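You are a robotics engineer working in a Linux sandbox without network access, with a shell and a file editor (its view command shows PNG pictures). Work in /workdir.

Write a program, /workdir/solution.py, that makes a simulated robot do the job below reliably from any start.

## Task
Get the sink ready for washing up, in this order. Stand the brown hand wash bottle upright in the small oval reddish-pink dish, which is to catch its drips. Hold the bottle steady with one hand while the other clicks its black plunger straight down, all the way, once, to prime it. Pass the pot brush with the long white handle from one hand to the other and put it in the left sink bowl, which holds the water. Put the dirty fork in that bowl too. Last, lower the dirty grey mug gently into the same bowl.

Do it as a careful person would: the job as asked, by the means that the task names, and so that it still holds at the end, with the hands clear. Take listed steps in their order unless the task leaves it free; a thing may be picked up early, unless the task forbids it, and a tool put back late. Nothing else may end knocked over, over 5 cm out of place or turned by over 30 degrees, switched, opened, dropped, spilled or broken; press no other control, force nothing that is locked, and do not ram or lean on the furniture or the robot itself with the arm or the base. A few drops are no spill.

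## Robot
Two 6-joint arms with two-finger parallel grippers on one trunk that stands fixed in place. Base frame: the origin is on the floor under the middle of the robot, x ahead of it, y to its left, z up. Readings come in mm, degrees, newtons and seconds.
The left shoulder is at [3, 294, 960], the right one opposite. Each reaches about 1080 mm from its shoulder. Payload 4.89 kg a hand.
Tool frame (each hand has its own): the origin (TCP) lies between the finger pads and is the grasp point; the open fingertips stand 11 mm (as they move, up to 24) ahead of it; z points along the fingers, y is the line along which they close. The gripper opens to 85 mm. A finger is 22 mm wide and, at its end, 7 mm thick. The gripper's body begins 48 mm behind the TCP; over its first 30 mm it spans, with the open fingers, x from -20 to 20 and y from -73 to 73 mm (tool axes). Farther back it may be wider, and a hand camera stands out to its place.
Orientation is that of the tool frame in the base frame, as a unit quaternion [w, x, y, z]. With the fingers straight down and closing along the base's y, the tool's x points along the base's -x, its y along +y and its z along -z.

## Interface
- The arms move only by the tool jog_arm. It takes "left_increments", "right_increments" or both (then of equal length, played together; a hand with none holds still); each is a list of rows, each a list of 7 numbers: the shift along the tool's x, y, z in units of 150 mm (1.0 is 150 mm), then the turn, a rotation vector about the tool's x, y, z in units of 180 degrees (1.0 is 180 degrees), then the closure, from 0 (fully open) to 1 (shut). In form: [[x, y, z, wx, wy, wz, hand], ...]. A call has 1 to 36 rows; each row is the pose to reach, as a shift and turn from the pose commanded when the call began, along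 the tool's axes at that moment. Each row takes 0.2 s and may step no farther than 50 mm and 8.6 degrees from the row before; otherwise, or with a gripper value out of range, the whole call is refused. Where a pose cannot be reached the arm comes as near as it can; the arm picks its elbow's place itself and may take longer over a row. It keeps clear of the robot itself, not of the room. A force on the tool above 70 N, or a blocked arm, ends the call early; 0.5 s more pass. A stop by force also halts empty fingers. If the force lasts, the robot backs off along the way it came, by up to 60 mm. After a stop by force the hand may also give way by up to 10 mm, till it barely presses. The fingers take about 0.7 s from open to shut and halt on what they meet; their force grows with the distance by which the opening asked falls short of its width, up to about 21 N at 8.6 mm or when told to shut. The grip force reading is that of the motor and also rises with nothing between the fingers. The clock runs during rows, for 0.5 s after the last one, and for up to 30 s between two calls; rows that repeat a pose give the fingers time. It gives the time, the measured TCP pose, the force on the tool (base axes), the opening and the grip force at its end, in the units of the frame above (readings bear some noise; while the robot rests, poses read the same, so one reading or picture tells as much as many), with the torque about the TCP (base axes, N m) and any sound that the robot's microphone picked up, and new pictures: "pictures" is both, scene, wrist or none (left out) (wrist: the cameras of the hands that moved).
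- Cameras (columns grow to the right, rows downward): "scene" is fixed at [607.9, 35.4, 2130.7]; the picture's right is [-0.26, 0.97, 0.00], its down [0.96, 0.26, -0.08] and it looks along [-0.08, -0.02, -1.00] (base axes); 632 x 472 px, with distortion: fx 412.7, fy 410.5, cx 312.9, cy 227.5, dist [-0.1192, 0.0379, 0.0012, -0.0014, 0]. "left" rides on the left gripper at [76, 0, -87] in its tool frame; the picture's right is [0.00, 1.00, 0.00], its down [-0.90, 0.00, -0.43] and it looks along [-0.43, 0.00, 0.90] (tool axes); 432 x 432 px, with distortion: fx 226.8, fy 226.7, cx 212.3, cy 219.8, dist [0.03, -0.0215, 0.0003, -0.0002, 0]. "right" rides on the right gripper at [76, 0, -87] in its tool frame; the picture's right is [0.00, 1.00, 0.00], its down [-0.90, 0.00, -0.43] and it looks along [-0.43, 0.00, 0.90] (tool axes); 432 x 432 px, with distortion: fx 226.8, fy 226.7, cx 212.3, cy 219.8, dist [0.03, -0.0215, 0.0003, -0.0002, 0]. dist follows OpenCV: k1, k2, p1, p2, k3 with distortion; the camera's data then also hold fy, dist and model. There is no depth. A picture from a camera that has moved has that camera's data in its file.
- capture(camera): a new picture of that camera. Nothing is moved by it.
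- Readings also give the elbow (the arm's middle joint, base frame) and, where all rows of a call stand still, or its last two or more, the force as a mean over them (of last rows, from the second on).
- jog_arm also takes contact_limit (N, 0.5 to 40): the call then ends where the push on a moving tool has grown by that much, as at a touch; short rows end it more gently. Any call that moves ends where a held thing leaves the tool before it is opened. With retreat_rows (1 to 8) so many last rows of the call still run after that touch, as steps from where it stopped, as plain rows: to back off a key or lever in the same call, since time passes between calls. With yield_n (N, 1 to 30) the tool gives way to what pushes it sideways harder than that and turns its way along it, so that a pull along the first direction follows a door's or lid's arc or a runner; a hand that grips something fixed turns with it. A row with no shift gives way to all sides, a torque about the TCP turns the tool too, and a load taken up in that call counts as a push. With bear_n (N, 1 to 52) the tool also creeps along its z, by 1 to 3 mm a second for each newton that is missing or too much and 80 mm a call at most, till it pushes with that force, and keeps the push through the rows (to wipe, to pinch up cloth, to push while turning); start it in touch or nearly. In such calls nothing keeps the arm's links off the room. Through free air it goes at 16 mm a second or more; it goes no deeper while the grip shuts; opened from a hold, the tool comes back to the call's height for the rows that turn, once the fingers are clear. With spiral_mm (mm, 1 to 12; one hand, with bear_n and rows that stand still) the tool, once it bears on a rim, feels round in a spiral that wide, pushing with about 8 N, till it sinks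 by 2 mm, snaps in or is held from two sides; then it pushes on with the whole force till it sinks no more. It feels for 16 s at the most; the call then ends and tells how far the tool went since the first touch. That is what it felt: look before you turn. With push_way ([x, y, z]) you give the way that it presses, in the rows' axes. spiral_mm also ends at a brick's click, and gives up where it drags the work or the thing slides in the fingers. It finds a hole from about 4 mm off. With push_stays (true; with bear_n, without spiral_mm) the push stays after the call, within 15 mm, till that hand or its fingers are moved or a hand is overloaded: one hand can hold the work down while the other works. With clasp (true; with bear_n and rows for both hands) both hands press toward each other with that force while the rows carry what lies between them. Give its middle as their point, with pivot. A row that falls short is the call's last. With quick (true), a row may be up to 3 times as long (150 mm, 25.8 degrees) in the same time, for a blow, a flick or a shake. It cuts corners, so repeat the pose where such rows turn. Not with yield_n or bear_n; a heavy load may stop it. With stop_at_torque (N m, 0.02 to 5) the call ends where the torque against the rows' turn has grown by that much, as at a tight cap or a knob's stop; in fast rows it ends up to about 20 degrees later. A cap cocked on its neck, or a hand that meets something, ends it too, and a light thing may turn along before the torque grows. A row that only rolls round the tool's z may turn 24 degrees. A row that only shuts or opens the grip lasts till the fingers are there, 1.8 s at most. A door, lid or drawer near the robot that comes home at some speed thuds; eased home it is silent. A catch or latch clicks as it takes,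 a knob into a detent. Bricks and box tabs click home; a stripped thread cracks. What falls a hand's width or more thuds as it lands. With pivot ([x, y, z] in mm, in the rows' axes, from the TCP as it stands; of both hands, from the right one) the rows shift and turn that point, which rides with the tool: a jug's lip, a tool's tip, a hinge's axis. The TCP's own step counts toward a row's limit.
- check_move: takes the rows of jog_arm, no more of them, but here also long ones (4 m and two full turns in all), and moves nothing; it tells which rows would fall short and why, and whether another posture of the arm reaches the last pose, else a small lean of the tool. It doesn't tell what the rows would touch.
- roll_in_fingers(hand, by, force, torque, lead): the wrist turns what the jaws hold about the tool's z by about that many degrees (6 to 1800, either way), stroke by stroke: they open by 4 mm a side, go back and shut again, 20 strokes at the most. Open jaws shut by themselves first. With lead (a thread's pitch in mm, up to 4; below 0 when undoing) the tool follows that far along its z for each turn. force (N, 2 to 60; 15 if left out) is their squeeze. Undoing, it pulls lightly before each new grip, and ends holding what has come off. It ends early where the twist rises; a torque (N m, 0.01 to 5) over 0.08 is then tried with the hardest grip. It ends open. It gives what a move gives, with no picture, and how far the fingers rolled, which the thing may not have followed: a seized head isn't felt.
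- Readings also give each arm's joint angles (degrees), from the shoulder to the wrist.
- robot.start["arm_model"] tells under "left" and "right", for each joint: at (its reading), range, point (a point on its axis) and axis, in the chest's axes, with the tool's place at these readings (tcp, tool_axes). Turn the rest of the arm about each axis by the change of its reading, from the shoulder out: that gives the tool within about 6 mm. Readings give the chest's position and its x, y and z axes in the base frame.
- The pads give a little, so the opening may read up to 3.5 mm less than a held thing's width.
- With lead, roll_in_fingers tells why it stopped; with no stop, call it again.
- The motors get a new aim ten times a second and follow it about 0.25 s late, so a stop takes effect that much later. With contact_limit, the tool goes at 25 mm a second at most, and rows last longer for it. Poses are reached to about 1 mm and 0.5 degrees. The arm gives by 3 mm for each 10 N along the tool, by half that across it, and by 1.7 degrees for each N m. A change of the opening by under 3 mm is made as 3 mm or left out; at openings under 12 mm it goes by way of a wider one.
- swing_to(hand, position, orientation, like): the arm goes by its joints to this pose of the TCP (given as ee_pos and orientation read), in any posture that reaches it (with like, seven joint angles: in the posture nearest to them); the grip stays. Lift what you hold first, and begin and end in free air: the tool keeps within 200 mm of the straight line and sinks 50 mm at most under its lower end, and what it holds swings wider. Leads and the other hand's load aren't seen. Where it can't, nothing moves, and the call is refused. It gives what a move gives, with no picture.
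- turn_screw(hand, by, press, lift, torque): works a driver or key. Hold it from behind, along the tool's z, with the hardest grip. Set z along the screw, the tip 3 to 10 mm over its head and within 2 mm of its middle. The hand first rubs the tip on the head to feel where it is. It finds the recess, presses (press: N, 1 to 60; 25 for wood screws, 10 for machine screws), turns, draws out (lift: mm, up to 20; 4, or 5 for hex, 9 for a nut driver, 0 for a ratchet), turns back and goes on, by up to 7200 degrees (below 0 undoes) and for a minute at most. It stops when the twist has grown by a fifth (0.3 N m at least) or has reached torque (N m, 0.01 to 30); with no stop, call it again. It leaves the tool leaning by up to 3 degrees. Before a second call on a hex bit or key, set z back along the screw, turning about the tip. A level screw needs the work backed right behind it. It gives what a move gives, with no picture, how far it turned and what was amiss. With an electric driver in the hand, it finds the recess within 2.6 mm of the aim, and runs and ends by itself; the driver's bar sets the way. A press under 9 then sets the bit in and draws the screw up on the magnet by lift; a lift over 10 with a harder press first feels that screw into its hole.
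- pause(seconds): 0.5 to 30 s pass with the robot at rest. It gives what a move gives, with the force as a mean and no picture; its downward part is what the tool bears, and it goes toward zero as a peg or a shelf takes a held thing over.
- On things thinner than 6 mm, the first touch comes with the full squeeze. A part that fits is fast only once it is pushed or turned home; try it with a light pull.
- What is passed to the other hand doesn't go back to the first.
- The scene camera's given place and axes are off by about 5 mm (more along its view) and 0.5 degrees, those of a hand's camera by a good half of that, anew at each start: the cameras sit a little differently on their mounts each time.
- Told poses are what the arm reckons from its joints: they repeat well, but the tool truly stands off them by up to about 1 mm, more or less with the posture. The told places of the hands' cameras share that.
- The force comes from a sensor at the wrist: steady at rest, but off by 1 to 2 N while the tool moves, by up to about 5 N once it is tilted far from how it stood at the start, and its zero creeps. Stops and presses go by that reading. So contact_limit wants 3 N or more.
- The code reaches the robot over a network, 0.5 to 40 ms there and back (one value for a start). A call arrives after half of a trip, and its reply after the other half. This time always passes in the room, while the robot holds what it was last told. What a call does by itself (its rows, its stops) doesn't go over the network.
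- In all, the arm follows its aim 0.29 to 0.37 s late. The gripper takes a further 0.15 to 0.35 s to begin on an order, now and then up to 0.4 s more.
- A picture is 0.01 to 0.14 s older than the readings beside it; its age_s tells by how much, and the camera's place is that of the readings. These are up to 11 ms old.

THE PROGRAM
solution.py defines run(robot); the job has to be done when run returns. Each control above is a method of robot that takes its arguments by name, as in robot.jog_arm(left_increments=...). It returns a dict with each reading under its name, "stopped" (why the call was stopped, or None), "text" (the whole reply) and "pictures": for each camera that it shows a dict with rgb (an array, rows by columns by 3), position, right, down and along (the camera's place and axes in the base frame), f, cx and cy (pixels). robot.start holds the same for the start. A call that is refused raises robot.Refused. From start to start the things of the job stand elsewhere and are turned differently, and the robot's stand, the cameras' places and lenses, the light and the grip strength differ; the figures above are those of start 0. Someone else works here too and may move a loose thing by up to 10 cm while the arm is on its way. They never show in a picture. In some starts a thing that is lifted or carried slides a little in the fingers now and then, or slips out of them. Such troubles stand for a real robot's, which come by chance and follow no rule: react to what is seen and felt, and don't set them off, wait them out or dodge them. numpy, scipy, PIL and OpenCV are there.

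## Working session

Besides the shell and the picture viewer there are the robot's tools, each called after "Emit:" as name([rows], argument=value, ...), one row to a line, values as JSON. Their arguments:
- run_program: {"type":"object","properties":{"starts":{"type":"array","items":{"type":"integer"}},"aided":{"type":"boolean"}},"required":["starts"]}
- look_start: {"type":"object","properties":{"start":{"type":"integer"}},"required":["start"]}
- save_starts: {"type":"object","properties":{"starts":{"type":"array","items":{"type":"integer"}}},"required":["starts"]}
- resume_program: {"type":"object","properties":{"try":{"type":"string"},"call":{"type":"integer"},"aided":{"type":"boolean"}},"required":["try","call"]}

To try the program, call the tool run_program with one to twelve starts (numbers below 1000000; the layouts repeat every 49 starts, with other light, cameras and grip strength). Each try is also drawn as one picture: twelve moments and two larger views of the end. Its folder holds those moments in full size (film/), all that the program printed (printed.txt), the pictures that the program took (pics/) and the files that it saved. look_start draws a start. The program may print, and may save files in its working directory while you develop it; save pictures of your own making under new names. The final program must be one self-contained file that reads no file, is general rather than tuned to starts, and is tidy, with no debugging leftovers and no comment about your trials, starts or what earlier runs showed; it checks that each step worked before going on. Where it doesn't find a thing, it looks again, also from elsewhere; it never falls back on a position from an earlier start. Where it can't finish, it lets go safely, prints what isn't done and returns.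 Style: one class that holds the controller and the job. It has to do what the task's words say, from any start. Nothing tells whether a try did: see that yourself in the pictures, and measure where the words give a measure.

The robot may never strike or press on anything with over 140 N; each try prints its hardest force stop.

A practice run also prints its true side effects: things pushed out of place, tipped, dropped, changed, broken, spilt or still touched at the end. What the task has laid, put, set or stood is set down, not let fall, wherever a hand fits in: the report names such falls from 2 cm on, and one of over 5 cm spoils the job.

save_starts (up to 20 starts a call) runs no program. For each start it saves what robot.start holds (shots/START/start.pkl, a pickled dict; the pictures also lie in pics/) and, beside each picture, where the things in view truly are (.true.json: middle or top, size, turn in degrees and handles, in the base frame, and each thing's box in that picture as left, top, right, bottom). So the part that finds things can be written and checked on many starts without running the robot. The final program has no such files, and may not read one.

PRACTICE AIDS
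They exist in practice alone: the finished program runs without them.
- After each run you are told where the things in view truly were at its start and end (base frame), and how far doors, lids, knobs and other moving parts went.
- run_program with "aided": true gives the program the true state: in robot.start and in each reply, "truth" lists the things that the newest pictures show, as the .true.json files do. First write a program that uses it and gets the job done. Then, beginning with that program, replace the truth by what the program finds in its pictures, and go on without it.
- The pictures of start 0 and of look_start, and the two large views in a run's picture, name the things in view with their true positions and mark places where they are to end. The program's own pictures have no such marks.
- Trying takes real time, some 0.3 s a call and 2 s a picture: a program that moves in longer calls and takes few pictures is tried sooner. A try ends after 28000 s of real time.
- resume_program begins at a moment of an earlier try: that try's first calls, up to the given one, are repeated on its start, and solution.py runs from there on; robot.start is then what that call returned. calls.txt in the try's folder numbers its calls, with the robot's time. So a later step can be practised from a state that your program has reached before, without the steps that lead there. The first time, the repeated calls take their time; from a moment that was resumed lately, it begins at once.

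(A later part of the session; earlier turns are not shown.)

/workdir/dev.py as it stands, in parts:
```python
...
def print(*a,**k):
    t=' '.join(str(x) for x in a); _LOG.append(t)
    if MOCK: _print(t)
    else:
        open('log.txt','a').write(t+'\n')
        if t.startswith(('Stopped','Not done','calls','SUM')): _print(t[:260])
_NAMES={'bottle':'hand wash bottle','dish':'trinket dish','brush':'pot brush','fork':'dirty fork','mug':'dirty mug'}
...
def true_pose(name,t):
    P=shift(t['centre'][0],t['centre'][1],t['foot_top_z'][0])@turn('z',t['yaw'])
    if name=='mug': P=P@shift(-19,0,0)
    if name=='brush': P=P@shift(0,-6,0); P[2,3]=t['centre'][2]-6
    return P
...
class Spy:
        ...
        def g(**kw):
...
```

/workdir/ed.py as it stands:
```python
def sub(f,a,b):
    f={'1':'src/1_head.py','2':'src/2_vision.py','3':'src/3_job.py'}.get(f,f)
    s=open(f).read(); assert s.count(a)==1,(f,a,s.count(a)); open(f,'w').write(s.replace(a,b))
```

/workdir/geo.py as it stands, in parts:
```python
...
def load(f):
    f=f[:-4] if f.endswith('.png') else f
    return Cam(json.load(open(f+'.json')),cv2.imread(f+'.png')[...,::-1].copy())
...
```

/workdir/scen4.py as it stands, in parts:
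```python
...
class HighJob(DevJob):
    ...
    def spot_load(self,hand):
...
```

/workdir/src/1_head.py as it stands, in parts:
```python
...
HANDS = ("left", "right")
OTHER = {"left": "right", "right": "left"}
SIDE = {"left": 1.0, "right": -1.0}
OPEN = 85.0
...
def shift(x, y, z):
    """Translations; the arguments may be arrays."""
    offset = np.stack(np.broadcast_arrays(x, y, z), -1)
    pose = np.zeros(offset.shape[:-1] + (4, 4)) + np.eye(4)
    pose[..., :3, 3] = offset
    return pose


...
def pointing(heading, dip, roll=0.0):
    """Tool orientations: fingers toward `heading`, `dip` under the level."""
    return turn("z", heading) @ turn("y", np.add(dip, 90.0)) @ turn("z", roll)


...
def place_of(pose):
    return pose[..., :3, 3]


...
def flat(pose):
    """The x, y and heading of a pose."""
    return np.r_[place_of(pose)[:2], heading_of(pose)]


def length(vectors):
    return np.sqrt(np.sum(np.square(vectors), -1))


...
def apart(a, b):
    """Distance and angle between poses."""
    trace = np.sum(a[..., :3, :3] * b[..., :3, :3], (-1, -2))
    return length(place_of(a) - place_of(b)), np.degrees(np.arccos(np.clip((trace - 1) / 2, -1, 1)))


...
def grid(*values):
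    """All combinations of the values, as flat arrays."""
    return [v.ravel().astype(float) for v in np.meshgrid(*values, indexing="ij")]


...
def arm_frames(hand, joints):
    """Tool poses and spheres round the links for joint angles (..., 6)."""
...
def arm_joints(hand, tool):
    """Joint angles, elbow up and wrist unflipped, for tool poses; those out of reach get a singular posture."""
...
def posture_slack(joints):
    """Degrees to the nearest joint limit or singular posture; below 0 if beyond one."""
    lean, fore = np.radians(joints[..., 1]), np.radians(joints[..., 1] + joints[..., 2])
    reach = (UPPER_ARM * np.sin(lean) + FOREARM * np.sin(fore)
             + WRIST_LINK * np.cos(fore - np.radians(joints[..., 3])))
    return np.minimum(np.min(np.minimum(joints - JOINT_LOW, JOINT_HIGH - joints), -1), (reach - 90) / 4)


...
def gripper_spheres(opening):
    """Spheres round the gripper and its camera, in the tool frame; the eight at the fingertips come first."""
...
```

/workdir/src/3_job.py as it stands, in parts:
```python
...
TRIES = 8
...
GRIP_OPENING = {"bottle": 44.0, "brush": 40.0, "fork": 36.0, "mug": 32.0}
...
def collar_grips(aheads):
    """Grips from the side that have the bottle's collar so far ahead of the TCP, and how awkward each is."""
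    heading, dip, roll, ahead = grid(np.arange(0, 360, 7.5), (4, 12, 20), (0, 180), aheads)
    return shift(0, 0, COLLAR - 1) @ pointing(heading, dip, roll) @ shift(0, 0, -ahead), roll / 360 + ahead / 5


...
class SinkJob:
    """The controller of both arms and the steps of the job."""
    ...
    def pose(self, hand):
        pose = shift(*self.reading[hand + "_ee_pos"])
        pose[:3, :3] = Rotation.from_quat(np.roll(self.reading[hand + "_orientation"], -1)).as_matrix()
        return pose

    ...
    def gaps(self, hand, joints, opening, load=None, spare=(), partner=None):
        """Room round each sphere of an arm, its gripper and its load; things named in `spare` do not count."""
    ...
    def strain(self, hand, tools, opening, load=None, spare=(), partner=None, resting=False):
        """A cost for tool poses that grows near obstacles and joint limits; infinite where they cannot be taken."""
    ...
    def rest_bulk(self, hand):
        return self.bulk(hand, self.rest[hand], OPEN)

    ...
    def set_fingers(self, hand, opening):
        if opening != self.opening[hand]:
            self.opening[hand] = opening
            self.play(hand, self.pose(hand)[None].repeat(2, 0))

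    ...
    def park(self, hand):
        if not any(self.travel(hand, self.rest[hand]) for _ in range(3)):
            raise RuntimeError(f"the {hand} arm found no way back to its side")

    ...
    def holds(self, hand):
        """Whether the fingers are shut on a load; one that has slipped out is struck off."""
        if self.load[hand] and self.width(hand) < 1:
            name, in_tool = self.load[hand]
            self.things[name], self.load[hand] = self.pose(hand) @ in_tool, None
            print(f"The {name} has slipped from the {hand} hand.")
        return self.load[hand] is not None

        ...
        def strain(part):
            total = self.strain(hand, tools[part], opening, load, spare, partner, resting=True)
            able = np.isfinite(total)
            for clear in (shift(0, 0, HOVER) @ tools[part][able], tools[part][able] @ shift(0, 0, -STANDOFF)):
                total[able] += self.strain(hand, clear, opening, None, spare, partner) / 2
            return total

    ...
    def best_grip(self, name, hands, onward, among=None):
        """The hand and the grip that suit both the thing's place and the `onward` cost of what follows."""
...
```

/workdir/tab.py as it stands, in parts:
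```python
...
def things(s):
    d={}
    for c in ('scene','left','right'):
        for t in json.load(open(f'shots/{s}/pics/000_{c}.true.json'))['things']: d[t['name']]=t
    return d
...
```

Emit:
run_program(starts=[1,10,16,17,18,19,22,23], aided=true)

```text
start 1: the program ran to its end; ended at 303 s after 100 calls; force stops 0; side effects: none; picture: runs/036_start1/film.png
truly, at the start (base frame, mm): hand wash bottle middle [1022.0, 382.0, 1007.0], turned 124.0 degrees; trinket dish middle [478.0, 496.0, 919.0], turned 108.0 degrees; black hand wash pump middle [1024.0, 383.0, 1122.0], slid to -0.0 (shut 0.0, open 12.0); pot brush middle [739.0, -272.0, 770.0], turned 12.0 degrees; left sink bowl top [738.0, 205.0, 751.0], turned -90.0 degrees; dirty fork middle [472.0, -209.0, 921.0], turned -91.0 degrees; dirty mug middle [526.0, 955.0, 957.0], turned 27.0 degrees
truly, at the end (base frame, mm): hand wash bottle middle [477.0, 495.0, 1007.0], turned 28.0 degrees; trinket dish middle [478.0, 496.0, 919.0], turned 108.0 degrees; black hand wash pump middle [479.0, 493.0, 1122.0], slid to -0.0 (shut 0.0, open 12.0); pot brush middle [778.0, 213.0, 802.0], turned 121.0 degrees; left sink bowl top [738.0, 205.0, 751.0], turned -90.0 degrees; dirty fork middle [472.0, -209.0, 921.0], turned -91.0 degrees; dirty mug middle [526.0, 955.0, 957.0], turned 27.0 degrees; big plastic cup middle [476.0, -628.0, 1052.0], turned -45.0 degrees; big plastic cup middle [476.0, -628.0, 1032.0], turned -113.0 degrees; vinegar jug cap middle [626.0, -619.0, 1219.0], turned -89.0 degrees; big plastic cup middle [476.0, -628.0, 1012.0], turned -90.0 degrees; cleaning vinegar jug middle [622.0, -641.0, 1067.0], turned -89.0 degrees
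truly, parts that move: black hand wash pump slides from 0 (shut) to 12 (open) mm: -0 at the start, -0 to 12 on the way, -0 at the end; grey hand soap pump slides from 0 (shut) to 12 (open) mm: -0 at the start, -0 to -0 on the way, -0 at the end; pull-down spray head slides from 0 (shut) to 60 (open) mm: -0 at the start, -0 to -0 on the way, -0 at the end; tap spout turns from 0 (shut) to -75 (open) degrees: 0 at the start, 0 to 0 on the way, 0 at the end; utensil drawer slides from 0 (shut) to 400 (open) mm: 0 at the start, 0 to 0 on the way, 0 at the end; soap dispenser pump slides from 0 (shut) to 14 (open) mm: -0 at the start, -0 to -0 on the way, -0 at the end; tap lever turns from 0 (shut) to 40 (open) degrees: 0 at the start, 0 to 0 on the way, 0 at the end; tap heat collar turns from 0 (shut) to 60 (open) degrees: 0 at the start, 0 to 0 on the way, 0 at the end
RES bottle err before [-0.1 -1.5  0.6] after [ 1.1 -1.3 -0.7] turned 0.3 match 10.3 true tilt 1
RES stand_bottle 0
RES prime_pump 0
RES brush err before [ 9.9 -3.2  1.5] after [ 9.9 -3.2  1.5] turned 0.0 match 1.1 true tilt 10
RES take True 17.2
RES move_brush 0

start 10: the program ran to its end; ended at 345 s after 114 calls; force stops 0; side effects: none; picture: runs/036_start10/film.png
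truly, at the start (base frame, mm): hand wash bottle middle [1018.0, -398.0, 1007.0], turned 11.0 degrees; trinket dish middle [519.0, -195.0, 919.0], turned -88.0 degrees; black hand wash pump middle [1018.0, -401.0, 1122.0], slid to -0.0 (shut 0.0, open 12.0); pot brush middle [739.0, -1072.0, 770.0], turned 12.0 degrees; left sink bowl top [738.0, -595.0, 751.0], turned -90.0 degrees; dirty fork middle [478.0, -791.0, 921.0], turned -91.0 degrees; dirty mug middle [479.0, 69.0, 957.0], turned 59.0 degrees
truly, at the end (base frame, mm): hand wash bottle middle [519.0, -194.0, 1007.0], turned 91.0 degrees; trinket dish middle [519.0, -195.0, 919.0], turned -88.0 degrees; black hand wash pump middle [521.0, -194.0, 1122.0], slid to -0.0 (shut 0.0, open 12.0); pot brush middle [732.0, -547.0, 802.0], turned 34.0 degrees; left sink bowl top [738.0, -595.0, 751.0], turned -90.0 degrees; dirty fork middle [478.0, -791.0, 921.0], turned -91.0 degrees; dirty mug middle [479.0, 69.0, 957.0], turned 59.0 degrees
truly, parts that move: black hand wash pump slides from 0 (shut) to 12 (open) mm: -0 at the start, -0 to 12 on the way, -0 at the end; utensil drawer slides from 0 (shut) to 400 (open) mm: 0 at the start, 0 to 0 on the way, 0 at the end; grey hand soap pump slides from 0 (shut) to 12 (open) mm: -0 at the start, -0 to -0 on the way, -0 at the end; tap spout turns from 0 (shut) to -75 (open) degrees: 0 at the start, 0 to 0 on the way, 0 at the end; pull-down spray head slides from 0 (shut) to 60 (open) mm: -0 at the start, -0 to -0 on the way, -0 at the end; soap dispenser pump slides from 0 (shut) to 14 (open) mm: -0 at the start, -0 to -0 on the way, -0 at the end; tap lever turns from 0 (shut) to 40 (open) degrees: 0 at the start, 0 to 0 on the way, 0 at the end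; tap heat collar turns from 0 (shut) to 60 (open) degrees: 0 at the start, 0 to 0 on the way, 0 at the end
RES bottle err before [ 0.3 -0.1 -0.4] after [-1.6 -1.7  0.8] turned 0.7 match 8.7 true tilt 0
RES stand_bottle 0
RES prime_pump 0
RES brush err before [4.2 0.1 0. ] after [4.2 0.1 0. ] turned 0.0 match -2.8 true tilt 11
RES take True 17.1
RES move_brush 1

start 16: the program crashed; ended at 41 s after 18 calls; force stops 0; side effects: none; picture: runs/036_start16/film.png
truly, at the start (base frame, mm): hand wash bottle middle [873.0, 54.0, 1007.0], turned -53.0 degrees; trinket dish middle [299.0, 242.0, 919.0], turned 7.0 degrees; black hand wash pump middle [871.0, 52.0, 1122.0], slid to -0.0 (shut 0.0, open 12.0); pot brush middle [589.0, -622.0, 770.0], turned 12.0 degrees; left sink bowl top [588.0, -145.0, 751.0], turned -90.0 degrees; dirty fork middle [286.0, -506.0, 921.0], turned -105.0 degrees; dirty mug middle [309.0, 380.0, 957.0], turned -54.0 degrees; tap spout middle [746.0, -398.0, 1314.0], turned to 0.0 degrees (shut 0.0, open -75.0); pull-down spray head middle [630.0, -503.0, 1108.0], slid to -0.0 (shut 0.0, open 60.0); tap lever middle [817.0, -399.0, 1041.0], turned to 0.0 degrees (shut 0.0, open 40.0); tap heat collar middle [826.0, -388.0, 990.0], turned to 0.0 degrees (shut 0.0, open 60.0); cutting board middle [879.0, -326.0, 1046.0], turned -90.0 degrees; grey hand soap pump middle [851.0, -70.0, 1078.0], slid to -0.0 (shut 0.0, open 12.0)
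truly, at the end (base frame, mm): hand wash bottle middle [873.0, 54.0, 1007.0], turned -53.0 degrees; trinket dish middle [299.0, 242.0, 919.0], turned 7.0 degrees; black hand wash pump middle [871.0, 52.0, 1122.0], slid to -0.0 (shut 0.0, open 12.0); pot brush middle [589.0, -622.0, 770.0], turned 12.0 degrees; left sink bowl top [588.0, -145.0, 751.0], turned -90.0 degrees; dirty fork middle [286.0, -506.0, 921.0], turned -105.0 degrees; dirty mug middle [309.0, 380.0, 957.0], turned -54.0 degrees; grey hand soap pump middle [851.0, -70.0, 1078.0], slid to -0.0 (shut 0.0, open 12.0); silicone scrubber middle [931.0, -10.0, 1163.0], turned -90.0 degrees; dish cloth middle [935.0, -25.0, 1154.0], its own corners [[882.0, 59.0, 1150.0], [889.0, -110.0, 1151.0], [896.0, -112.0, 1157.0], [885.0, 56.0, 1157.0]], 53% lying open; baking pan middle [772.0, 245.0, 1120.0], turned -90.0 degrees; hand soap bottle middle [853.0, -69.0, 984.0], turned -63.0 degrees; cutlery holder middle [664.0, 155.0, 995.0], turned -90.0 degrees; mixing bowl middle [811.0, 212.0, 1010.0], turned -89.0 degrees; pull-down spray head middle [630.0, -503.0, 1108.0], slid to -0.0 (shut 0.0, open 60.0); dish rack middle [655.0, 276.0, 1012.0], turned -90.0 degrees
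truly, parts that move: black hand wash pump slides from 0 (shut) to 12 (open) mm: -0 at the start, -0 to -0 on the way, -0 at the end; tap spout turns from 0 (shut) to -75 (open) degrees: 0 at the start, 0 to 0 on the way, 0 at the end; pull-down spray head slides from 0 (shut) to 60 (open) mm: -0 at the start, -0 to -0 on the way, -0 at the end; tap lever turns from 0 (shut) to 40 (open) degrees: 0 at the start, 0 to 0 on the way, 0 at the end; tap heat collar turns from 0 (shut) to 60 (open) degrees: 0 at the start, 0 to 0 on the way, 0 at the end; grey hand soap pump slides from 0 (shut) to 12 (open) mm: -0 at the start, -0 to -0 on the way, -0 at the end; utensil drawer slides from 0 (shut) to 400 (open) mm: 0 at the start, 0 to 0 on the way, 0 at the end
Traceback (most recent call last):
  File "solution.py", line 1576, in run
    job=HighJob(Spy(robot)); job.run()
                             ~~~~~~~^^
  File "solution.py", line 1569, in run
    while not step() and self.failures<4: self.failures+=1
              ~~~~^^
  File "solution.py", line 1254, in stand_bottle
    return self.move("bottle") and self.bottle_in_dish()
           ~~~~~~~~~^^^^^^^^^^
  File "solution.py", line 1243, in move
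    return self.lift(name, hand, hold) and self.put_down(hand, aside)
           ~~~~~~~~~^^^^^^^^^^^^^^^^^^
  File "solution.py", line 1549, in lift
    ok=super().lift(name,hand,hold)
  File "solution.py", line 1174, in lift
    if self.grasp(name, hand, hold):
       ~~~~~~~~~~^^^^^^^^^^^^^^^^^^
  File "solution.py", line 1149, in grasp
    raise RuntimeError(f"no hand can get at the {name}")
RuntimeError: no hand can get at the bottle

start 17: the program ran to its end; ended at 287 s after 95 calls; force stops 0; side effects: pot brush was let fall 3 cm into its place; picture: runs/036_start17/film.png
truly, at the start (base frame, mm): hand wash bottle middle [936.0, 35.0, 1007.0], turned 135.0 degrees; trinket dish middle [396.0, 33.0, 919.0], turned -107.0 degrees; black hand wash pump middle [938.0, 37.0, 1122.0], slid to -0.0 (shut 0.0, open 12.0); pot brush middle [689.0, -622.0, 770.0], turned 12.0 degrees; left sink bowl top [688.0, -145.0, 751.0], turned -90.0 degrees; dirty fork middle [409.0, -262.0, 921.0], turned 87.0 degrees; dirty mug middle [427.0, 336.0, 957.0], turned 32.0 degrees
truly, at the end (base frame, mm): hand wash bottle middle [397.0, 36.0, 1007.0], turned -126.0 degrees; trinket dish middle [396.0, 33.0, 919.0], turned -107.0 degrees; black hand wash pump middle [395.0, 37.0, 1122.0], slid to -0.0 (shut 0.0, open 12.0); pot brush middle [664.0, -59.0, 802.0], turned -19.0 degrees; left sink bowl top [688.0, -145.0, 751.0], turned -90.0 degrees; dirty fork middle [409.0, -262.0, 921.0], turned 87.0 degrees; dirty mug middle [427.0, 336.0, 957.0], turned 32.0 degrees; big plastic cup middle [426.0, -978.0, 1052.0], turned -45.0 degrees; big plastic cup middle [426.0, -978.0, 1032.0], turned -113.0 degrees; big plastic cup middle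 [426.0, -978.0, 1012.0], turned -90.0 degrees
truly, parts that move: black hand wash pump slides from 0 (shut) to 12 (open) mm: -0 at the start, -0 to 12 on the way, -0 at the end; utensil drawer slides from 0 (shut) to 400 (open) mm: 0 at the start, 0 to 0 on the way, 0 at the end; grey hand soap pump slides from 0 (shut) to 12 (open) mm: -0 at the start, -0 to -0 on the way, -0 at the end; pull-down spray head slides from 0 (shut) to 60 (open) mm: -0 at the start, -0 to -0 on the way, -0 at the end; tap spout turns from 0 (shut) to -75 (open) degrees: 0 at the start, 0 to 0 on the way, 0 at the end; soap dispenser pump slides from 0 (shut) to 14 (open) mm: -0 at the start, -0 to -0 on the way, -0 at the end; tap lever turns from 0 (shut) to 40 (open) degrees: 0 at the start, 0 to 0 on the way, 0 at the end; tap heat collar turns from 0 (shut) to 60 (open) degrees: 0 at the start, 0 to 0 on the way, 0 at the end
RES bottle err before [ 0.2 -0.1 -0.7] after [-0.4 -2.3 -0. ] turned 0.1 match 8.1 true tilt 0
RES stand_bottle 0
RES prime_pump 0
RES believed brush off by [22.  0.  0.]
RES brush err before [23.9 -1.9  1.3] after [23.9 -1.9  1.3] turned 0.0 match -2.3 true tilt 15
RES take True 15.9
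RES move_brush 0

start 18: the program ran to its end; ended at 277 s after 94 calls; force stops 0; side effects: none; picture: runs/036_start18/film.png
truly, at the start (base frame, mm): hand wash bottle middle [905.0, 56.0, 1007.0], turned 107.0 degrees; trinket dish middle [424.0, 227.0, 919.0], turned 28.0 degrees; black hand wash pump middle [907.0, 57.0, 1122.0], slid to -0.0 (shut 0.0, open 12.0); pot brush middle [689.0, -622.0, 770.0], turned 12.0 degrees; left sink bowl top [688.0, -145.0, 751.0], turned -90.0 degrees; dirty fork middle [398.0, -282.0, 921.0], turned -78.0 degrees; dirty mug middle [465.0, 468.0, 957.0], turned -77.0 degrees
truly, at the end (base frame, mm): hand wash bottle middle [421.0, 229.0, 1007.0], turned 64.0 degrees; trinket dish middle [424.0, 227.0, 919.0], turned 28.0 degrees; black hand wash pump middle [424.0, 228.0, 1122.0], slid to -0.0 (shut 0.0, open 12.0); pot brush middle [679.0, -98.0, 802.0], turned 34.0 degrees; left sink bowl top [688.0, -145.0, 751.0], turned -90.0 degrees; dirty fork middle [398.0, -282.0, 921.0], turned -78.0 degrees; dirty mug middle [465.0, 468.0, 957.0], turned -77.0 degrees; vinegar jug cap middle [576.0, -969.0, 1219.0], turned -89.0 degrees; big plastic cup middle [426.0, -978.0, 1052.0], turned -45.0 degrees; big plastic cup middle [426.0, -978.0, 1032.0], turned -113.0 degrees; big plastic cup middle [426.0, -978.0, 1012.0], turned -90.0 degrees
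truly, parts that move: black hand wash pump slides from 0 (shut) to 12 (open) mm: -0 at the start, -0 to 12 on the way, -0 at the end; utensil drawer slides from 0 (shut) to 400 (open) mm: 0 at the start, 0 to 0 on the way, 0 at the end; grey hand soap pump slides from 0 (shut) to 12 (open) mm: -0 at the start, -0 to -0 on the way, -0 at the end; pull-down spray head slides from 0 (shut) to 60 (open) mm: -0 at the start, -0 to -0 on the way, -0 at the end; tap spout turns from 0 (shut) to -75 (open) degrees: 0 at the start, 0 to 0 on the way, 0 at the end; soap dispenser pump slides from 0 (shut) to 14 (open) mm: -0 at the start, -0 to -0 on the way, -0 at the end; tap lever turns from 0 (shut) to 40 (open) degrees: 0 at the start, 0 to 0 on the way, 0 at the end; tap heat collar turns from 0 (shut) to 60 (open) degrees: 0 at the start, 0 to 0 on the way, 0 at the end
RES bottle err before [ 2.8 -3.  -0.2] after [ 2.6 -2.7  0.9] turned 0.1 match 9.9 true tilt 0
RES stand_bottle 0
RES prime_pump 0
RES brush err before [ 4.7 -1.5 -0.3] after [ 4.7 -1.5 -0.3] turned 0.0 match -1.8 true tilt 12
RES take True 16.8
RES move_brush 0

start 19: the program ran to its end; ended at 281 s after 95 calls; force stops 0; side effects: none; picture: runs/036_start19/film.png
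truly, at the start (base frame, mm): hand wash bottle middle [905.0, 134.0, 1007.0], turned 110.0 degrees; trinket dish middle [389.0, 411.0, 919.0], turned -47.0 degrees; black hand wash pump middle [907.0, 135.0, 1122.0], slid to -0.0 (shut 0.0, open 12.0); pot brush middle [639.0, -522.0, 770.0], turned 12.0 degrees; left sink bowl top [638.0, -45.0, 751.0], turned -90.0 degrees; dirty fork middle [338.0, -124.0, 921.0], turned -84.0 degrees; dirty mug middle [532.0, 611.0, 957.0], turned -2.0 degrees; cutlery holder middle [714.0, 255.0, 995.0], turned -90.0 degrees
truly, at the end (base frame, mm): hand wash bottle middle [386.0, 421.0, 1007.0], turned 180.0 degrees; trinket dish middle [389.0, 412.0, 919.0], turned -48.0 degrees; black hand wash pump middle [386.0, 424.0, 1122.0], slid to -0.0 (shut 0.0, open 12.0); pot brush middle [628.0, -5.0, 802.0], turned 33.0 degrees; left sink bowl top [638.0, -45.0, 751.0], turned -90.0 degrees; dirty fork middle [338.0, -124.0, 921.0], turned -84.0 degrees; dirty mug middle [532.0, 611.0, 957.0], turned -2.0 degrees; big plastic cup middle [376.0, -878.0, 1052.0], turned -45.0 degrees; big plastic cup middle [376.0, -878.0, 1032.0], turned -113.0 degrees; big plastic cup middle [376.0, -878.0, 1012.0], turned -90.0 degrees; cleaning vinegar jug middle [522.0, -891.0, 1067.0], turned -89.0 degrees
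truly, parts that move: black hand wash pump slides from 0 (shut) to 12 (open) mm: -0 at the start, -0 to 12 on the way, -0 at the end; utensil drawer slides from 0 (shut) to 400 (open) mm: 0 at the start, 0 to 0 on the way, 0 at the end; grey hand soap pump slides from 0 (shut) to 12 (open) mm: -0 at the start, -0 to -0 on the way, -0 at the end; pull-down spray head slides from 0 (shut) to 60 (open) mm: -0 at the start, -0 to -0 on the way, -0 at the end; tap spout turns from 0 (shut) to -75 (open) degrees: 0 at the start, 0 to 0 on the way, 0 at the end; soap dispenser pump slides from 0 (shut) to 14 (open) mm: -0 at the start, -0 to -0 on the way, -0 at the end; tap lever turns from 0 (shut) to 40 (open) degrees: 0 at the start, 0 to 0 on the way, 0 at the end; tap heat collar turns from 0 (shut) to 60 (open) degrees: 0 at the start, 0 to 0 on the way, 0 at the end
RES bottle err before [ 1.2 -0.9 -0. ] after [ 1.   3.5 -2. ] turned 0.2 match 8.6 true tilt 0
RES stand_bottle 0
RES prime_pump 0
RES believed brush off by [30.  0.  0.]
RES brush err before [31.5 -1.  -0.1] after [31.5 -1.  -0.1] turned 0.0 match 0.0 true tilt 11
RES take True 15.2
RES move_brush 0

start 22: the program ran to its end; ended at 269 s after 95 calls; force stops 0; side effects: none; picture: runs/036_start22/film.png
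truly, at the start (base frame, mm): hand wash bottle middle [901.0, 83.0, 1007.0], turned 161.0 degrees; trinket dish middle [374.0, 193.0, 919.0], turned -58.0 degrees; black hand wash pump middle [902.0, 85.0, 1122.0], slid to -0.0 (shut 0.0, open 12.0); pot brush middle [639.0, -572.0, 770.0], turned 12.0 degrees; left sink bowl top [638.0, -95.0, 751.0], turned -90.0 degrees; dirty fork middle [345.0, -486.0, 921.0], turned -112.0 degrees; dirty mug middle [365.0, 597.0, 957.0], turned 10.0 degrees
truly, at the end (base frame, mm): hand wash bottle middle [376.0, 197.0, 1007.0], turned 141.0 degrees; trinket dish middle [374.0, 193.0, 919.0], turned -58.0 degrees; black hand wash pump middle [378.0, 199.0, 1122.0], slid to -0.0 (shut 0.0, open 12.0); pot brush middle [649.0, -52.0, 802.0], turned 48.0 degrees; left sink bowl top [638.0, -95.0, 751.0], turned -90.0 degrees; dirty fork middle [345.0, -486.0, 921.0], turned -112.0 degrees; dirty mug middle [365.0, 597.0, 957.0], turned 10.0 degrees; vinegar jug cap middle [526.0, -919.0, 1219.0], turned -89.0 degrees; big plastic cup middle [376.0, -928.0, 1052.0], turned -45.0 degrees; big plastic cup middle [376.0, -928.0, 1032.0], turned -113.0 degrees; big plastic cup middle [376.0, -928.0, 1012.0], turned -90.0 degrees; cleaning vinegar jug middle [522.0, -941.0, 1067.0], turned -89.0 degrees; pull-down spray head middle [680.0, -453.0, 1108.0], slid to -0.0 (shut 0.0, open 60.0)
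truly, parts that move: black hand wash pump slides from 0 (shut) to 12 (open) mm: -0 at the start, -0 to 12 on the way, -0 at the end; pull-down spray head slides from 0 (shut) to 60 (open) mm: -0 at the start, -0 to -0 on the way, -0 at the end; utensil drawer slides from 0 (shut) to 400 (open) mm: 0 at the start, 0 to 0 on the way, 0 at the end; grey hand soap pump slides from 0 (shut) to 12 (open) mm: -0 at the start, -0 to -0 on the way, -0 at the end; tap spout turns from 0 (shut) to -75 (open) degrees: 0 at the start, 0 to 0 on the way, 0 at the end; tap lever turns from 0 (shut) to 40 (open) degrees: 0 at the start, 0 to 0 on the way, 0 at the end; tap heat collar turns from 0 (shut) to 60 (open) degrees: 0 at the start, 0 to 0 on the way, 0 at the end; soap dispenser pump slides from 0 (shut) to 14 (open) mm: -0 at the start, -0 to -0 on the way, -0 at the end
RES bottle err before [-0.7  0.3 -0.5] after [-0.1  0.5 -2. ] turned 0.3 match 9.5 true tilt 0
RES stand_bottle 0
RES prime_pump 0
RES believed brush off by [0. 0. 9.]
RES brush err before [ 3.4 -2.5  8.3] after [ 3.4 -2.5  8.3] turned 0.0 match -4.1 true tilt 12
RES take True 16.7
RES move_brush 0

start 23: the program ran to its end; ended at 272 s after 94 calls; force stops 0; side effects: none; picture: runs/036_start23/film.png
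truly, at the start (base frame, mm): hand wash bottle middle [861.0, 17.0, 1007.0], turned -99.0 degrees; trinket dish middle [340.0, 218.0, 919.0], turned 96.0 degrees; black hand wash pump middle [859.0, 17.0, 1122.0], slid to -0.0 (shut 0.0, open 12.0); pot brush middle [589.0, -622.0, 770.0], turned 12.0 degrees; left sink bowl top [588.0, -145.0, 751.0], turned -90.0 degrees; dirty fork middle [301.0, -474.0, 921.0], turned 84.0 degrees; dirty mug middle [317.0, 524.0, 957.0], turned 138.0 degrees; cutlery holder middle [664.0, 155.0, 995.0], turned -90.0 degrees
truly, at the end (base frame, mm): hand wash bottle middle [340.0, 217.0, 1007.0], turned -64.0 degrees; trinket dish middle [340.0, 218.0, 919.0], turned 96.0 degrees; black hand wash pump middle [338.0, 216.0, 1122.0], slid to -0.0 (shut 0.0, open 12.0); pot brush middle [584.0, -116.0, 802.0], turned 48.0 degrees; left sink bowl top [588.0, -145.0, 751.0], turned -90.0 degrees; dirty fork middle [301.0, -474.0, 921.0], turned 84.0 degrees; dirty mug middle [317.0, 524.0, 957.0], turned 138.0 degrees; pull-down spray head middle [630.0, -503.0, 1108.0], slid to -0.0 (shut 0.0, open 60.0); tap spout middle [746.0, -398.0, 1314.0], turned to 0.0 degrees (shut 0.0, open -75.0)
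truly, parts that move: black hand wash pump slides from 0 (shut) to 12 (open) mm: -0 at the start, -0 to 12 on the way, -0 at the end; pull-down spray head slides from 0 (shut) to 60 (open) mm: -0 at the start, -0 to -0 on the way, -0 at the end; tap spout turns from 0 (shut) to -75 (open) degrees: 0 at the start, 0 to 0 on the way, 0 at the end; utensil drawer slides from 0 (shut) to 400 (open) mm: 0 at the start, 0 to 0 on the way, 0 at the end; grey hand soap pump slides from 0 (shut) to 12 (open) mm: -0 at the start, -0 to -0 on the way, -0 at the end; soap dispenser pump slides from 0 (shut) to 14 (open) mm: -0 at the start, -0 to -0 on the way, -0 at the end; tap lever turns from 0 (shut) to 40 (open) degrees: 0 at the start, 0 to 0 on the way, 0 at the end; tap heat collar turns from 0 (shut) to 60 (open) degrees: 0 at the start, 0 to 0 on the way, 0 at the end
RES bottle err before [ 0.5 -0.9 -0.2] after [-1.   2.4 -0.2] turned 0.3 match 6.5 true tilt 0
RES stand_bottle 0
RES prime_pump 0
RES believed brush off by [22.  0.  0.]
RES brush err before [25.  -1.6 -0.3] after [25.  -1.6 -0.3] turned 0.0 match -4.1 true tilt 12
RES take True 15.5
RES move_brush 0
```

```bash
cd /workdir && grep -E "sink|spot bottle" runs/036_start16/log.txt | cut -c1-220; ls runs/036_start16/*.pkl; cat > g16.py <<'EOF'
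import glob,pickle,sys,time
exec(open('src/1_head.py').read()+open('src/2_vision.py').read()+open('src/3_job.py').read()+open('dev.py').read())
MOCK=True
from tab import things
class Rb: pass
def job(n):
    r=Rb(); r.start=pickle.load(open(f'shots/{n}/start.pkl','rb')); j=SinkJob(r); T=things(n); b=T['left sink bowl']['top']; j.sink=shift(b[0],b[1],0.)
    for hand in HANDS:
        x, y, z = grid((250, 330), (480, 560, 640), (1280, 1380))
        tools = shift(x, SIDE[hand] * y, z) @ pointing(0, 90)
        j.rest[hand] = tools[np.argmin(j.strain(hand, tools, OPEN) + (640 - y) / 400 + z / 1000)]
    j.things={k:true_pose(k,T[_NAMES[k]]) for k in ('bottle','dish','mug','fork')}
    return j
def best(j,holds,opening):
    out=[]
    for h in HANDS:
        tools=j.things['bottle']@holds; g=np.full(len(tools),99.); 
        ok=np.all([posture_slack(arm_joints(h,tools@shift(0,0,-b)))>1 for b in (0,42,85)],0); 
        if not ok.any(): continue
        G=np.min([j.gaps(h,arm_joints(h,tools[ok]@shift(0,0,-b)),opening,None,('bottle','dish'),j.rest_bulk(OTHER[h])) for b in (0,42,85)],0)
        i=np.argmax(G.min(1)); out.append((round(G[i].min(),1),h,int(np.argmin(G[i])),tools[ok][i][:3,2].round(2),round(float(place_of(np.linalg.inv(holds[ok][i])@shift(0,0,171))[2]))))
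    return max(out,key=lambda t:t[0])
if __name__=='__main__':
  for n in range(49):
    j=job(n); K=flat(np.linalg.inv(j.sink)@j.things['bottle'])
    a=best(j,collar_grips((0,4,8))[0],44.)
    if a[0]<7: print(n,K[:2].round(),a,'| 12:',best(j,collar_grips((12,))[0],44.)[:3],'| 12,open 38:',best(j,collar_grips((12,))[0],38.)[:3],flush=True)
EOF
timeout 550 python3 g16.py
```

```text
   sink [ 583.7 -141.6    0. ] [588.0, -145.0, 751.0] mount {'left': array([-2.5,  1.1, -1.9]), 'right': array([-2.7, -0.8, -1.7])}
#10 spot bottle left ok match 10.4 0.4s K[291.4 195.1 -47.8] err [1.6 1.4 0. ] 5 tilt 0
#18 spot bottle left ok match 13.4 0.4s K[294.1 196.5 -49.9] moved 3.0 2 err [2.1 4.4 0. ] 3 tilt 0
runs/036_start16/lab_006_find_mug_left.pkl
runs/036_start16/lab_008_find_dish_left.pkl
runs/036_start16/lab_010_find_bottle_left.pkl
runs/036_start16/lab_013_find_fork_right.pkl
runs/036_start16/lab_016_find_dish_left.pkl
runs/036_start16/lab_018_find_bottle_left.pkl
1 [284. 177.] (np.float64(2.3), 'left', 25, array([ 0.8,  0.5, -0.3]), 8) | 12: (np.float64(5.0), 'left', 14) | 12,open 38: (np.float64(5.0), 'left', 14)
16 [285. 199.] (np.float64(3.7), 'right', 25, array([ 0.9,  0.5, -0.1]), 8) | 12: (np.float64(6.8), 'right', 40) | 12,open 38: (np.float64(7.9), 'right', 25)
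46 [268.  -9.] (np.float64(3.6), 'left', 29, array([ 0.9, -0.2, -0.3]), 8) | 12: (np.float64(4.7), 'left', 38) | 12,open 38: (np.float64(7.1), 'right', 38)
```

```bash
cd /workdir && cat > e8.py <<'EOF'
from ed import sub
sub('3','''        giver = OTHER[taker]
        planned = self.pose(giver) @ self.load[giver][1]
        brush = self.pose(giver) @ self.spot_load(giver)
        if apart(planned, brush)[0] > 10:  # it has slid in the fingers, and the meeting has to be planned anew
            return False
''','''        brush = self.pose(OTHER[taker]) @ self.load[OTHER[taker]][1]
''')
sub('3','''        taker = OTHER[giver]
        self.set_fingers(taker, GRIP_OPENING["brush"])
        for _ in range(TRIES):
            self.park(taker)
            in_tool = self.load[giver][1]
''','''        taker, in_tool = OTHER[giver], self.load[giver][1]
        self.set_fingers(taker, GRIP_OPENING["brush"])
        for _ in range(TRIES):
            self.park(taker)
''')
sub('3','''            raise RuntimeError(f"no hand can get at the {name}")
''','''            print(f"No hand can get at the {name} where it seems to be.")
            return False
''')
sub('3','''            if resting:
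''','''            gaps[:, FINGERS] += 2 * min(self.failures, 4)  # they feel their way, and the room may have been misjudged
            if resting:
''')
sub('3','''            total = 8 * crowding[:, :22].max(1) + 3 * np.sqrt(np.sum(crowding[:, 22:] ** 2, 1))''',
'''            total = 8 * crowding[:, :FINGERS.start].max(1) + 3 * length(crowding[:, FINGERS.start:])''')
sub('3','''FROM_ABOVE, FROM_THE_SIDE =''','''FINGERS = slice(22, 54)  # among the spheres round an arm, its gripper and its load
FROM_ABOVE, FROM_THE_SIDE =''')
sub('1','''in the tool frame; the eight at the fingertips come first."""''','''in the tool frame; those of the fingers come first."""''')
EOF
python3 e8.py; cat > g17.py <<'EOF'
from g16 import *
import g16
for n in (1,16,46):
  j=job(n); B=j.things['bottle']
  print(n,len(gripper_spheres(40))-9,arm_frames('left',np.ones(6)*20)[1].shape)
  for e in ((0,0),(6,0),(9,-2),(12,0),(0,9),(0,-9),(8,8),(8,-8)):
    j.things['bottle']=shift(*e,0.)@B; out=[]
    for f in range(5):
        j.failures=f; h,hold=j.best_grip('bottle',HANDS,lambda h,x:0.)
        if h:
            T=j.things['bottle']@hold; keep=j.things['bottle']; g=j.gaps(h,arm_joints(h,B@hold),44.,None,('bottle','dish'),j.rest_bulk(OTHER[h])); out.append(f'f{f} {h} truegap {g.min():.1f} ahead {place_of(np.linalg.inv(hold)@shift(0,0,171))[2]:.0f}'); break
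    print('  ',e,out)
EOF
timeout 500 python3 g17.py
```

```text
1 32 (24, 4)
   (0, 0) ['f0 left truegap 0.5 ahead 8']
   (6, 0) ['f1 left truegap -1.4 ahead 8']
   (9, -2) ['f2 left truegap -1.4 ahead 8']
   (12, 0) ['f4 left truegap -1.4 ahead 8']
   (0, 9) ['f0 left truegap -0.8 ahead 8']
   (0, -9) ['f0 left truegap 0.5 ahead 8']
   (8, 8) ['f2 left truegap -1.4 ahead 8']
   (8, -8) ['f1 left truegap -8.3 ahead 8']
16 32 (24, 4)
   (0, 0) ['f0 right truegap 3.7 ahead 8']
   (6, 0) ['f0 right truegap 3.7 ahead 8']
   (9, -2) ['f1 right truegap -0.8 ahead 8']
   (12, 0) ['f2 right truegap -0.8 ahead 8']
   (0, 9) ['f0 right truegap -1.0 ahead 8']
   (0, -9) ['f0 right truegap 2.8 ahead 8']
   (8, 8) ['f1 right truegap 3.7 ahead 8']
   (8, -8) ['f0 right truegap -0.8 ahead 8']
46 32 (24, 4)
   (0, 0) ['f0 right truegap 2.6 ahead 0']
   (6, 0) ['f0 right truegap 2.6 ahead 0']
   (9, -2) ['f0 right truegap 2.2 ahead 4']
   (12, 0) ['f0 right truegap 2.2 ahead 4']
   (0, 9) ['f0 right truegap 1.9 ahead -0']
   (0, -9) ['f0 right truegap 1.5 ahead 8']
   (8, 8) ['f0 right truegap 2.7 ahead 4']
   (8, -8) ['f0 right truegap -3.1 ahead 8']
```

```bash
cd /workdir && cat build.sh && ./build.sh && wc -l solution.py && awk 'length>120' solution.py | head
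```

```text
#!/bin/sh
cd /workdir
cat src/1_head.py src/2_vision.py src/3_job.py > solution.py
[ "$1" = dev ] && cat dev.py >> solution.py
python3 -c "import ast;ast.parse(open('solution.py').read())" && wc -l solution.py
1436 solution.py
1436 solution.py
```

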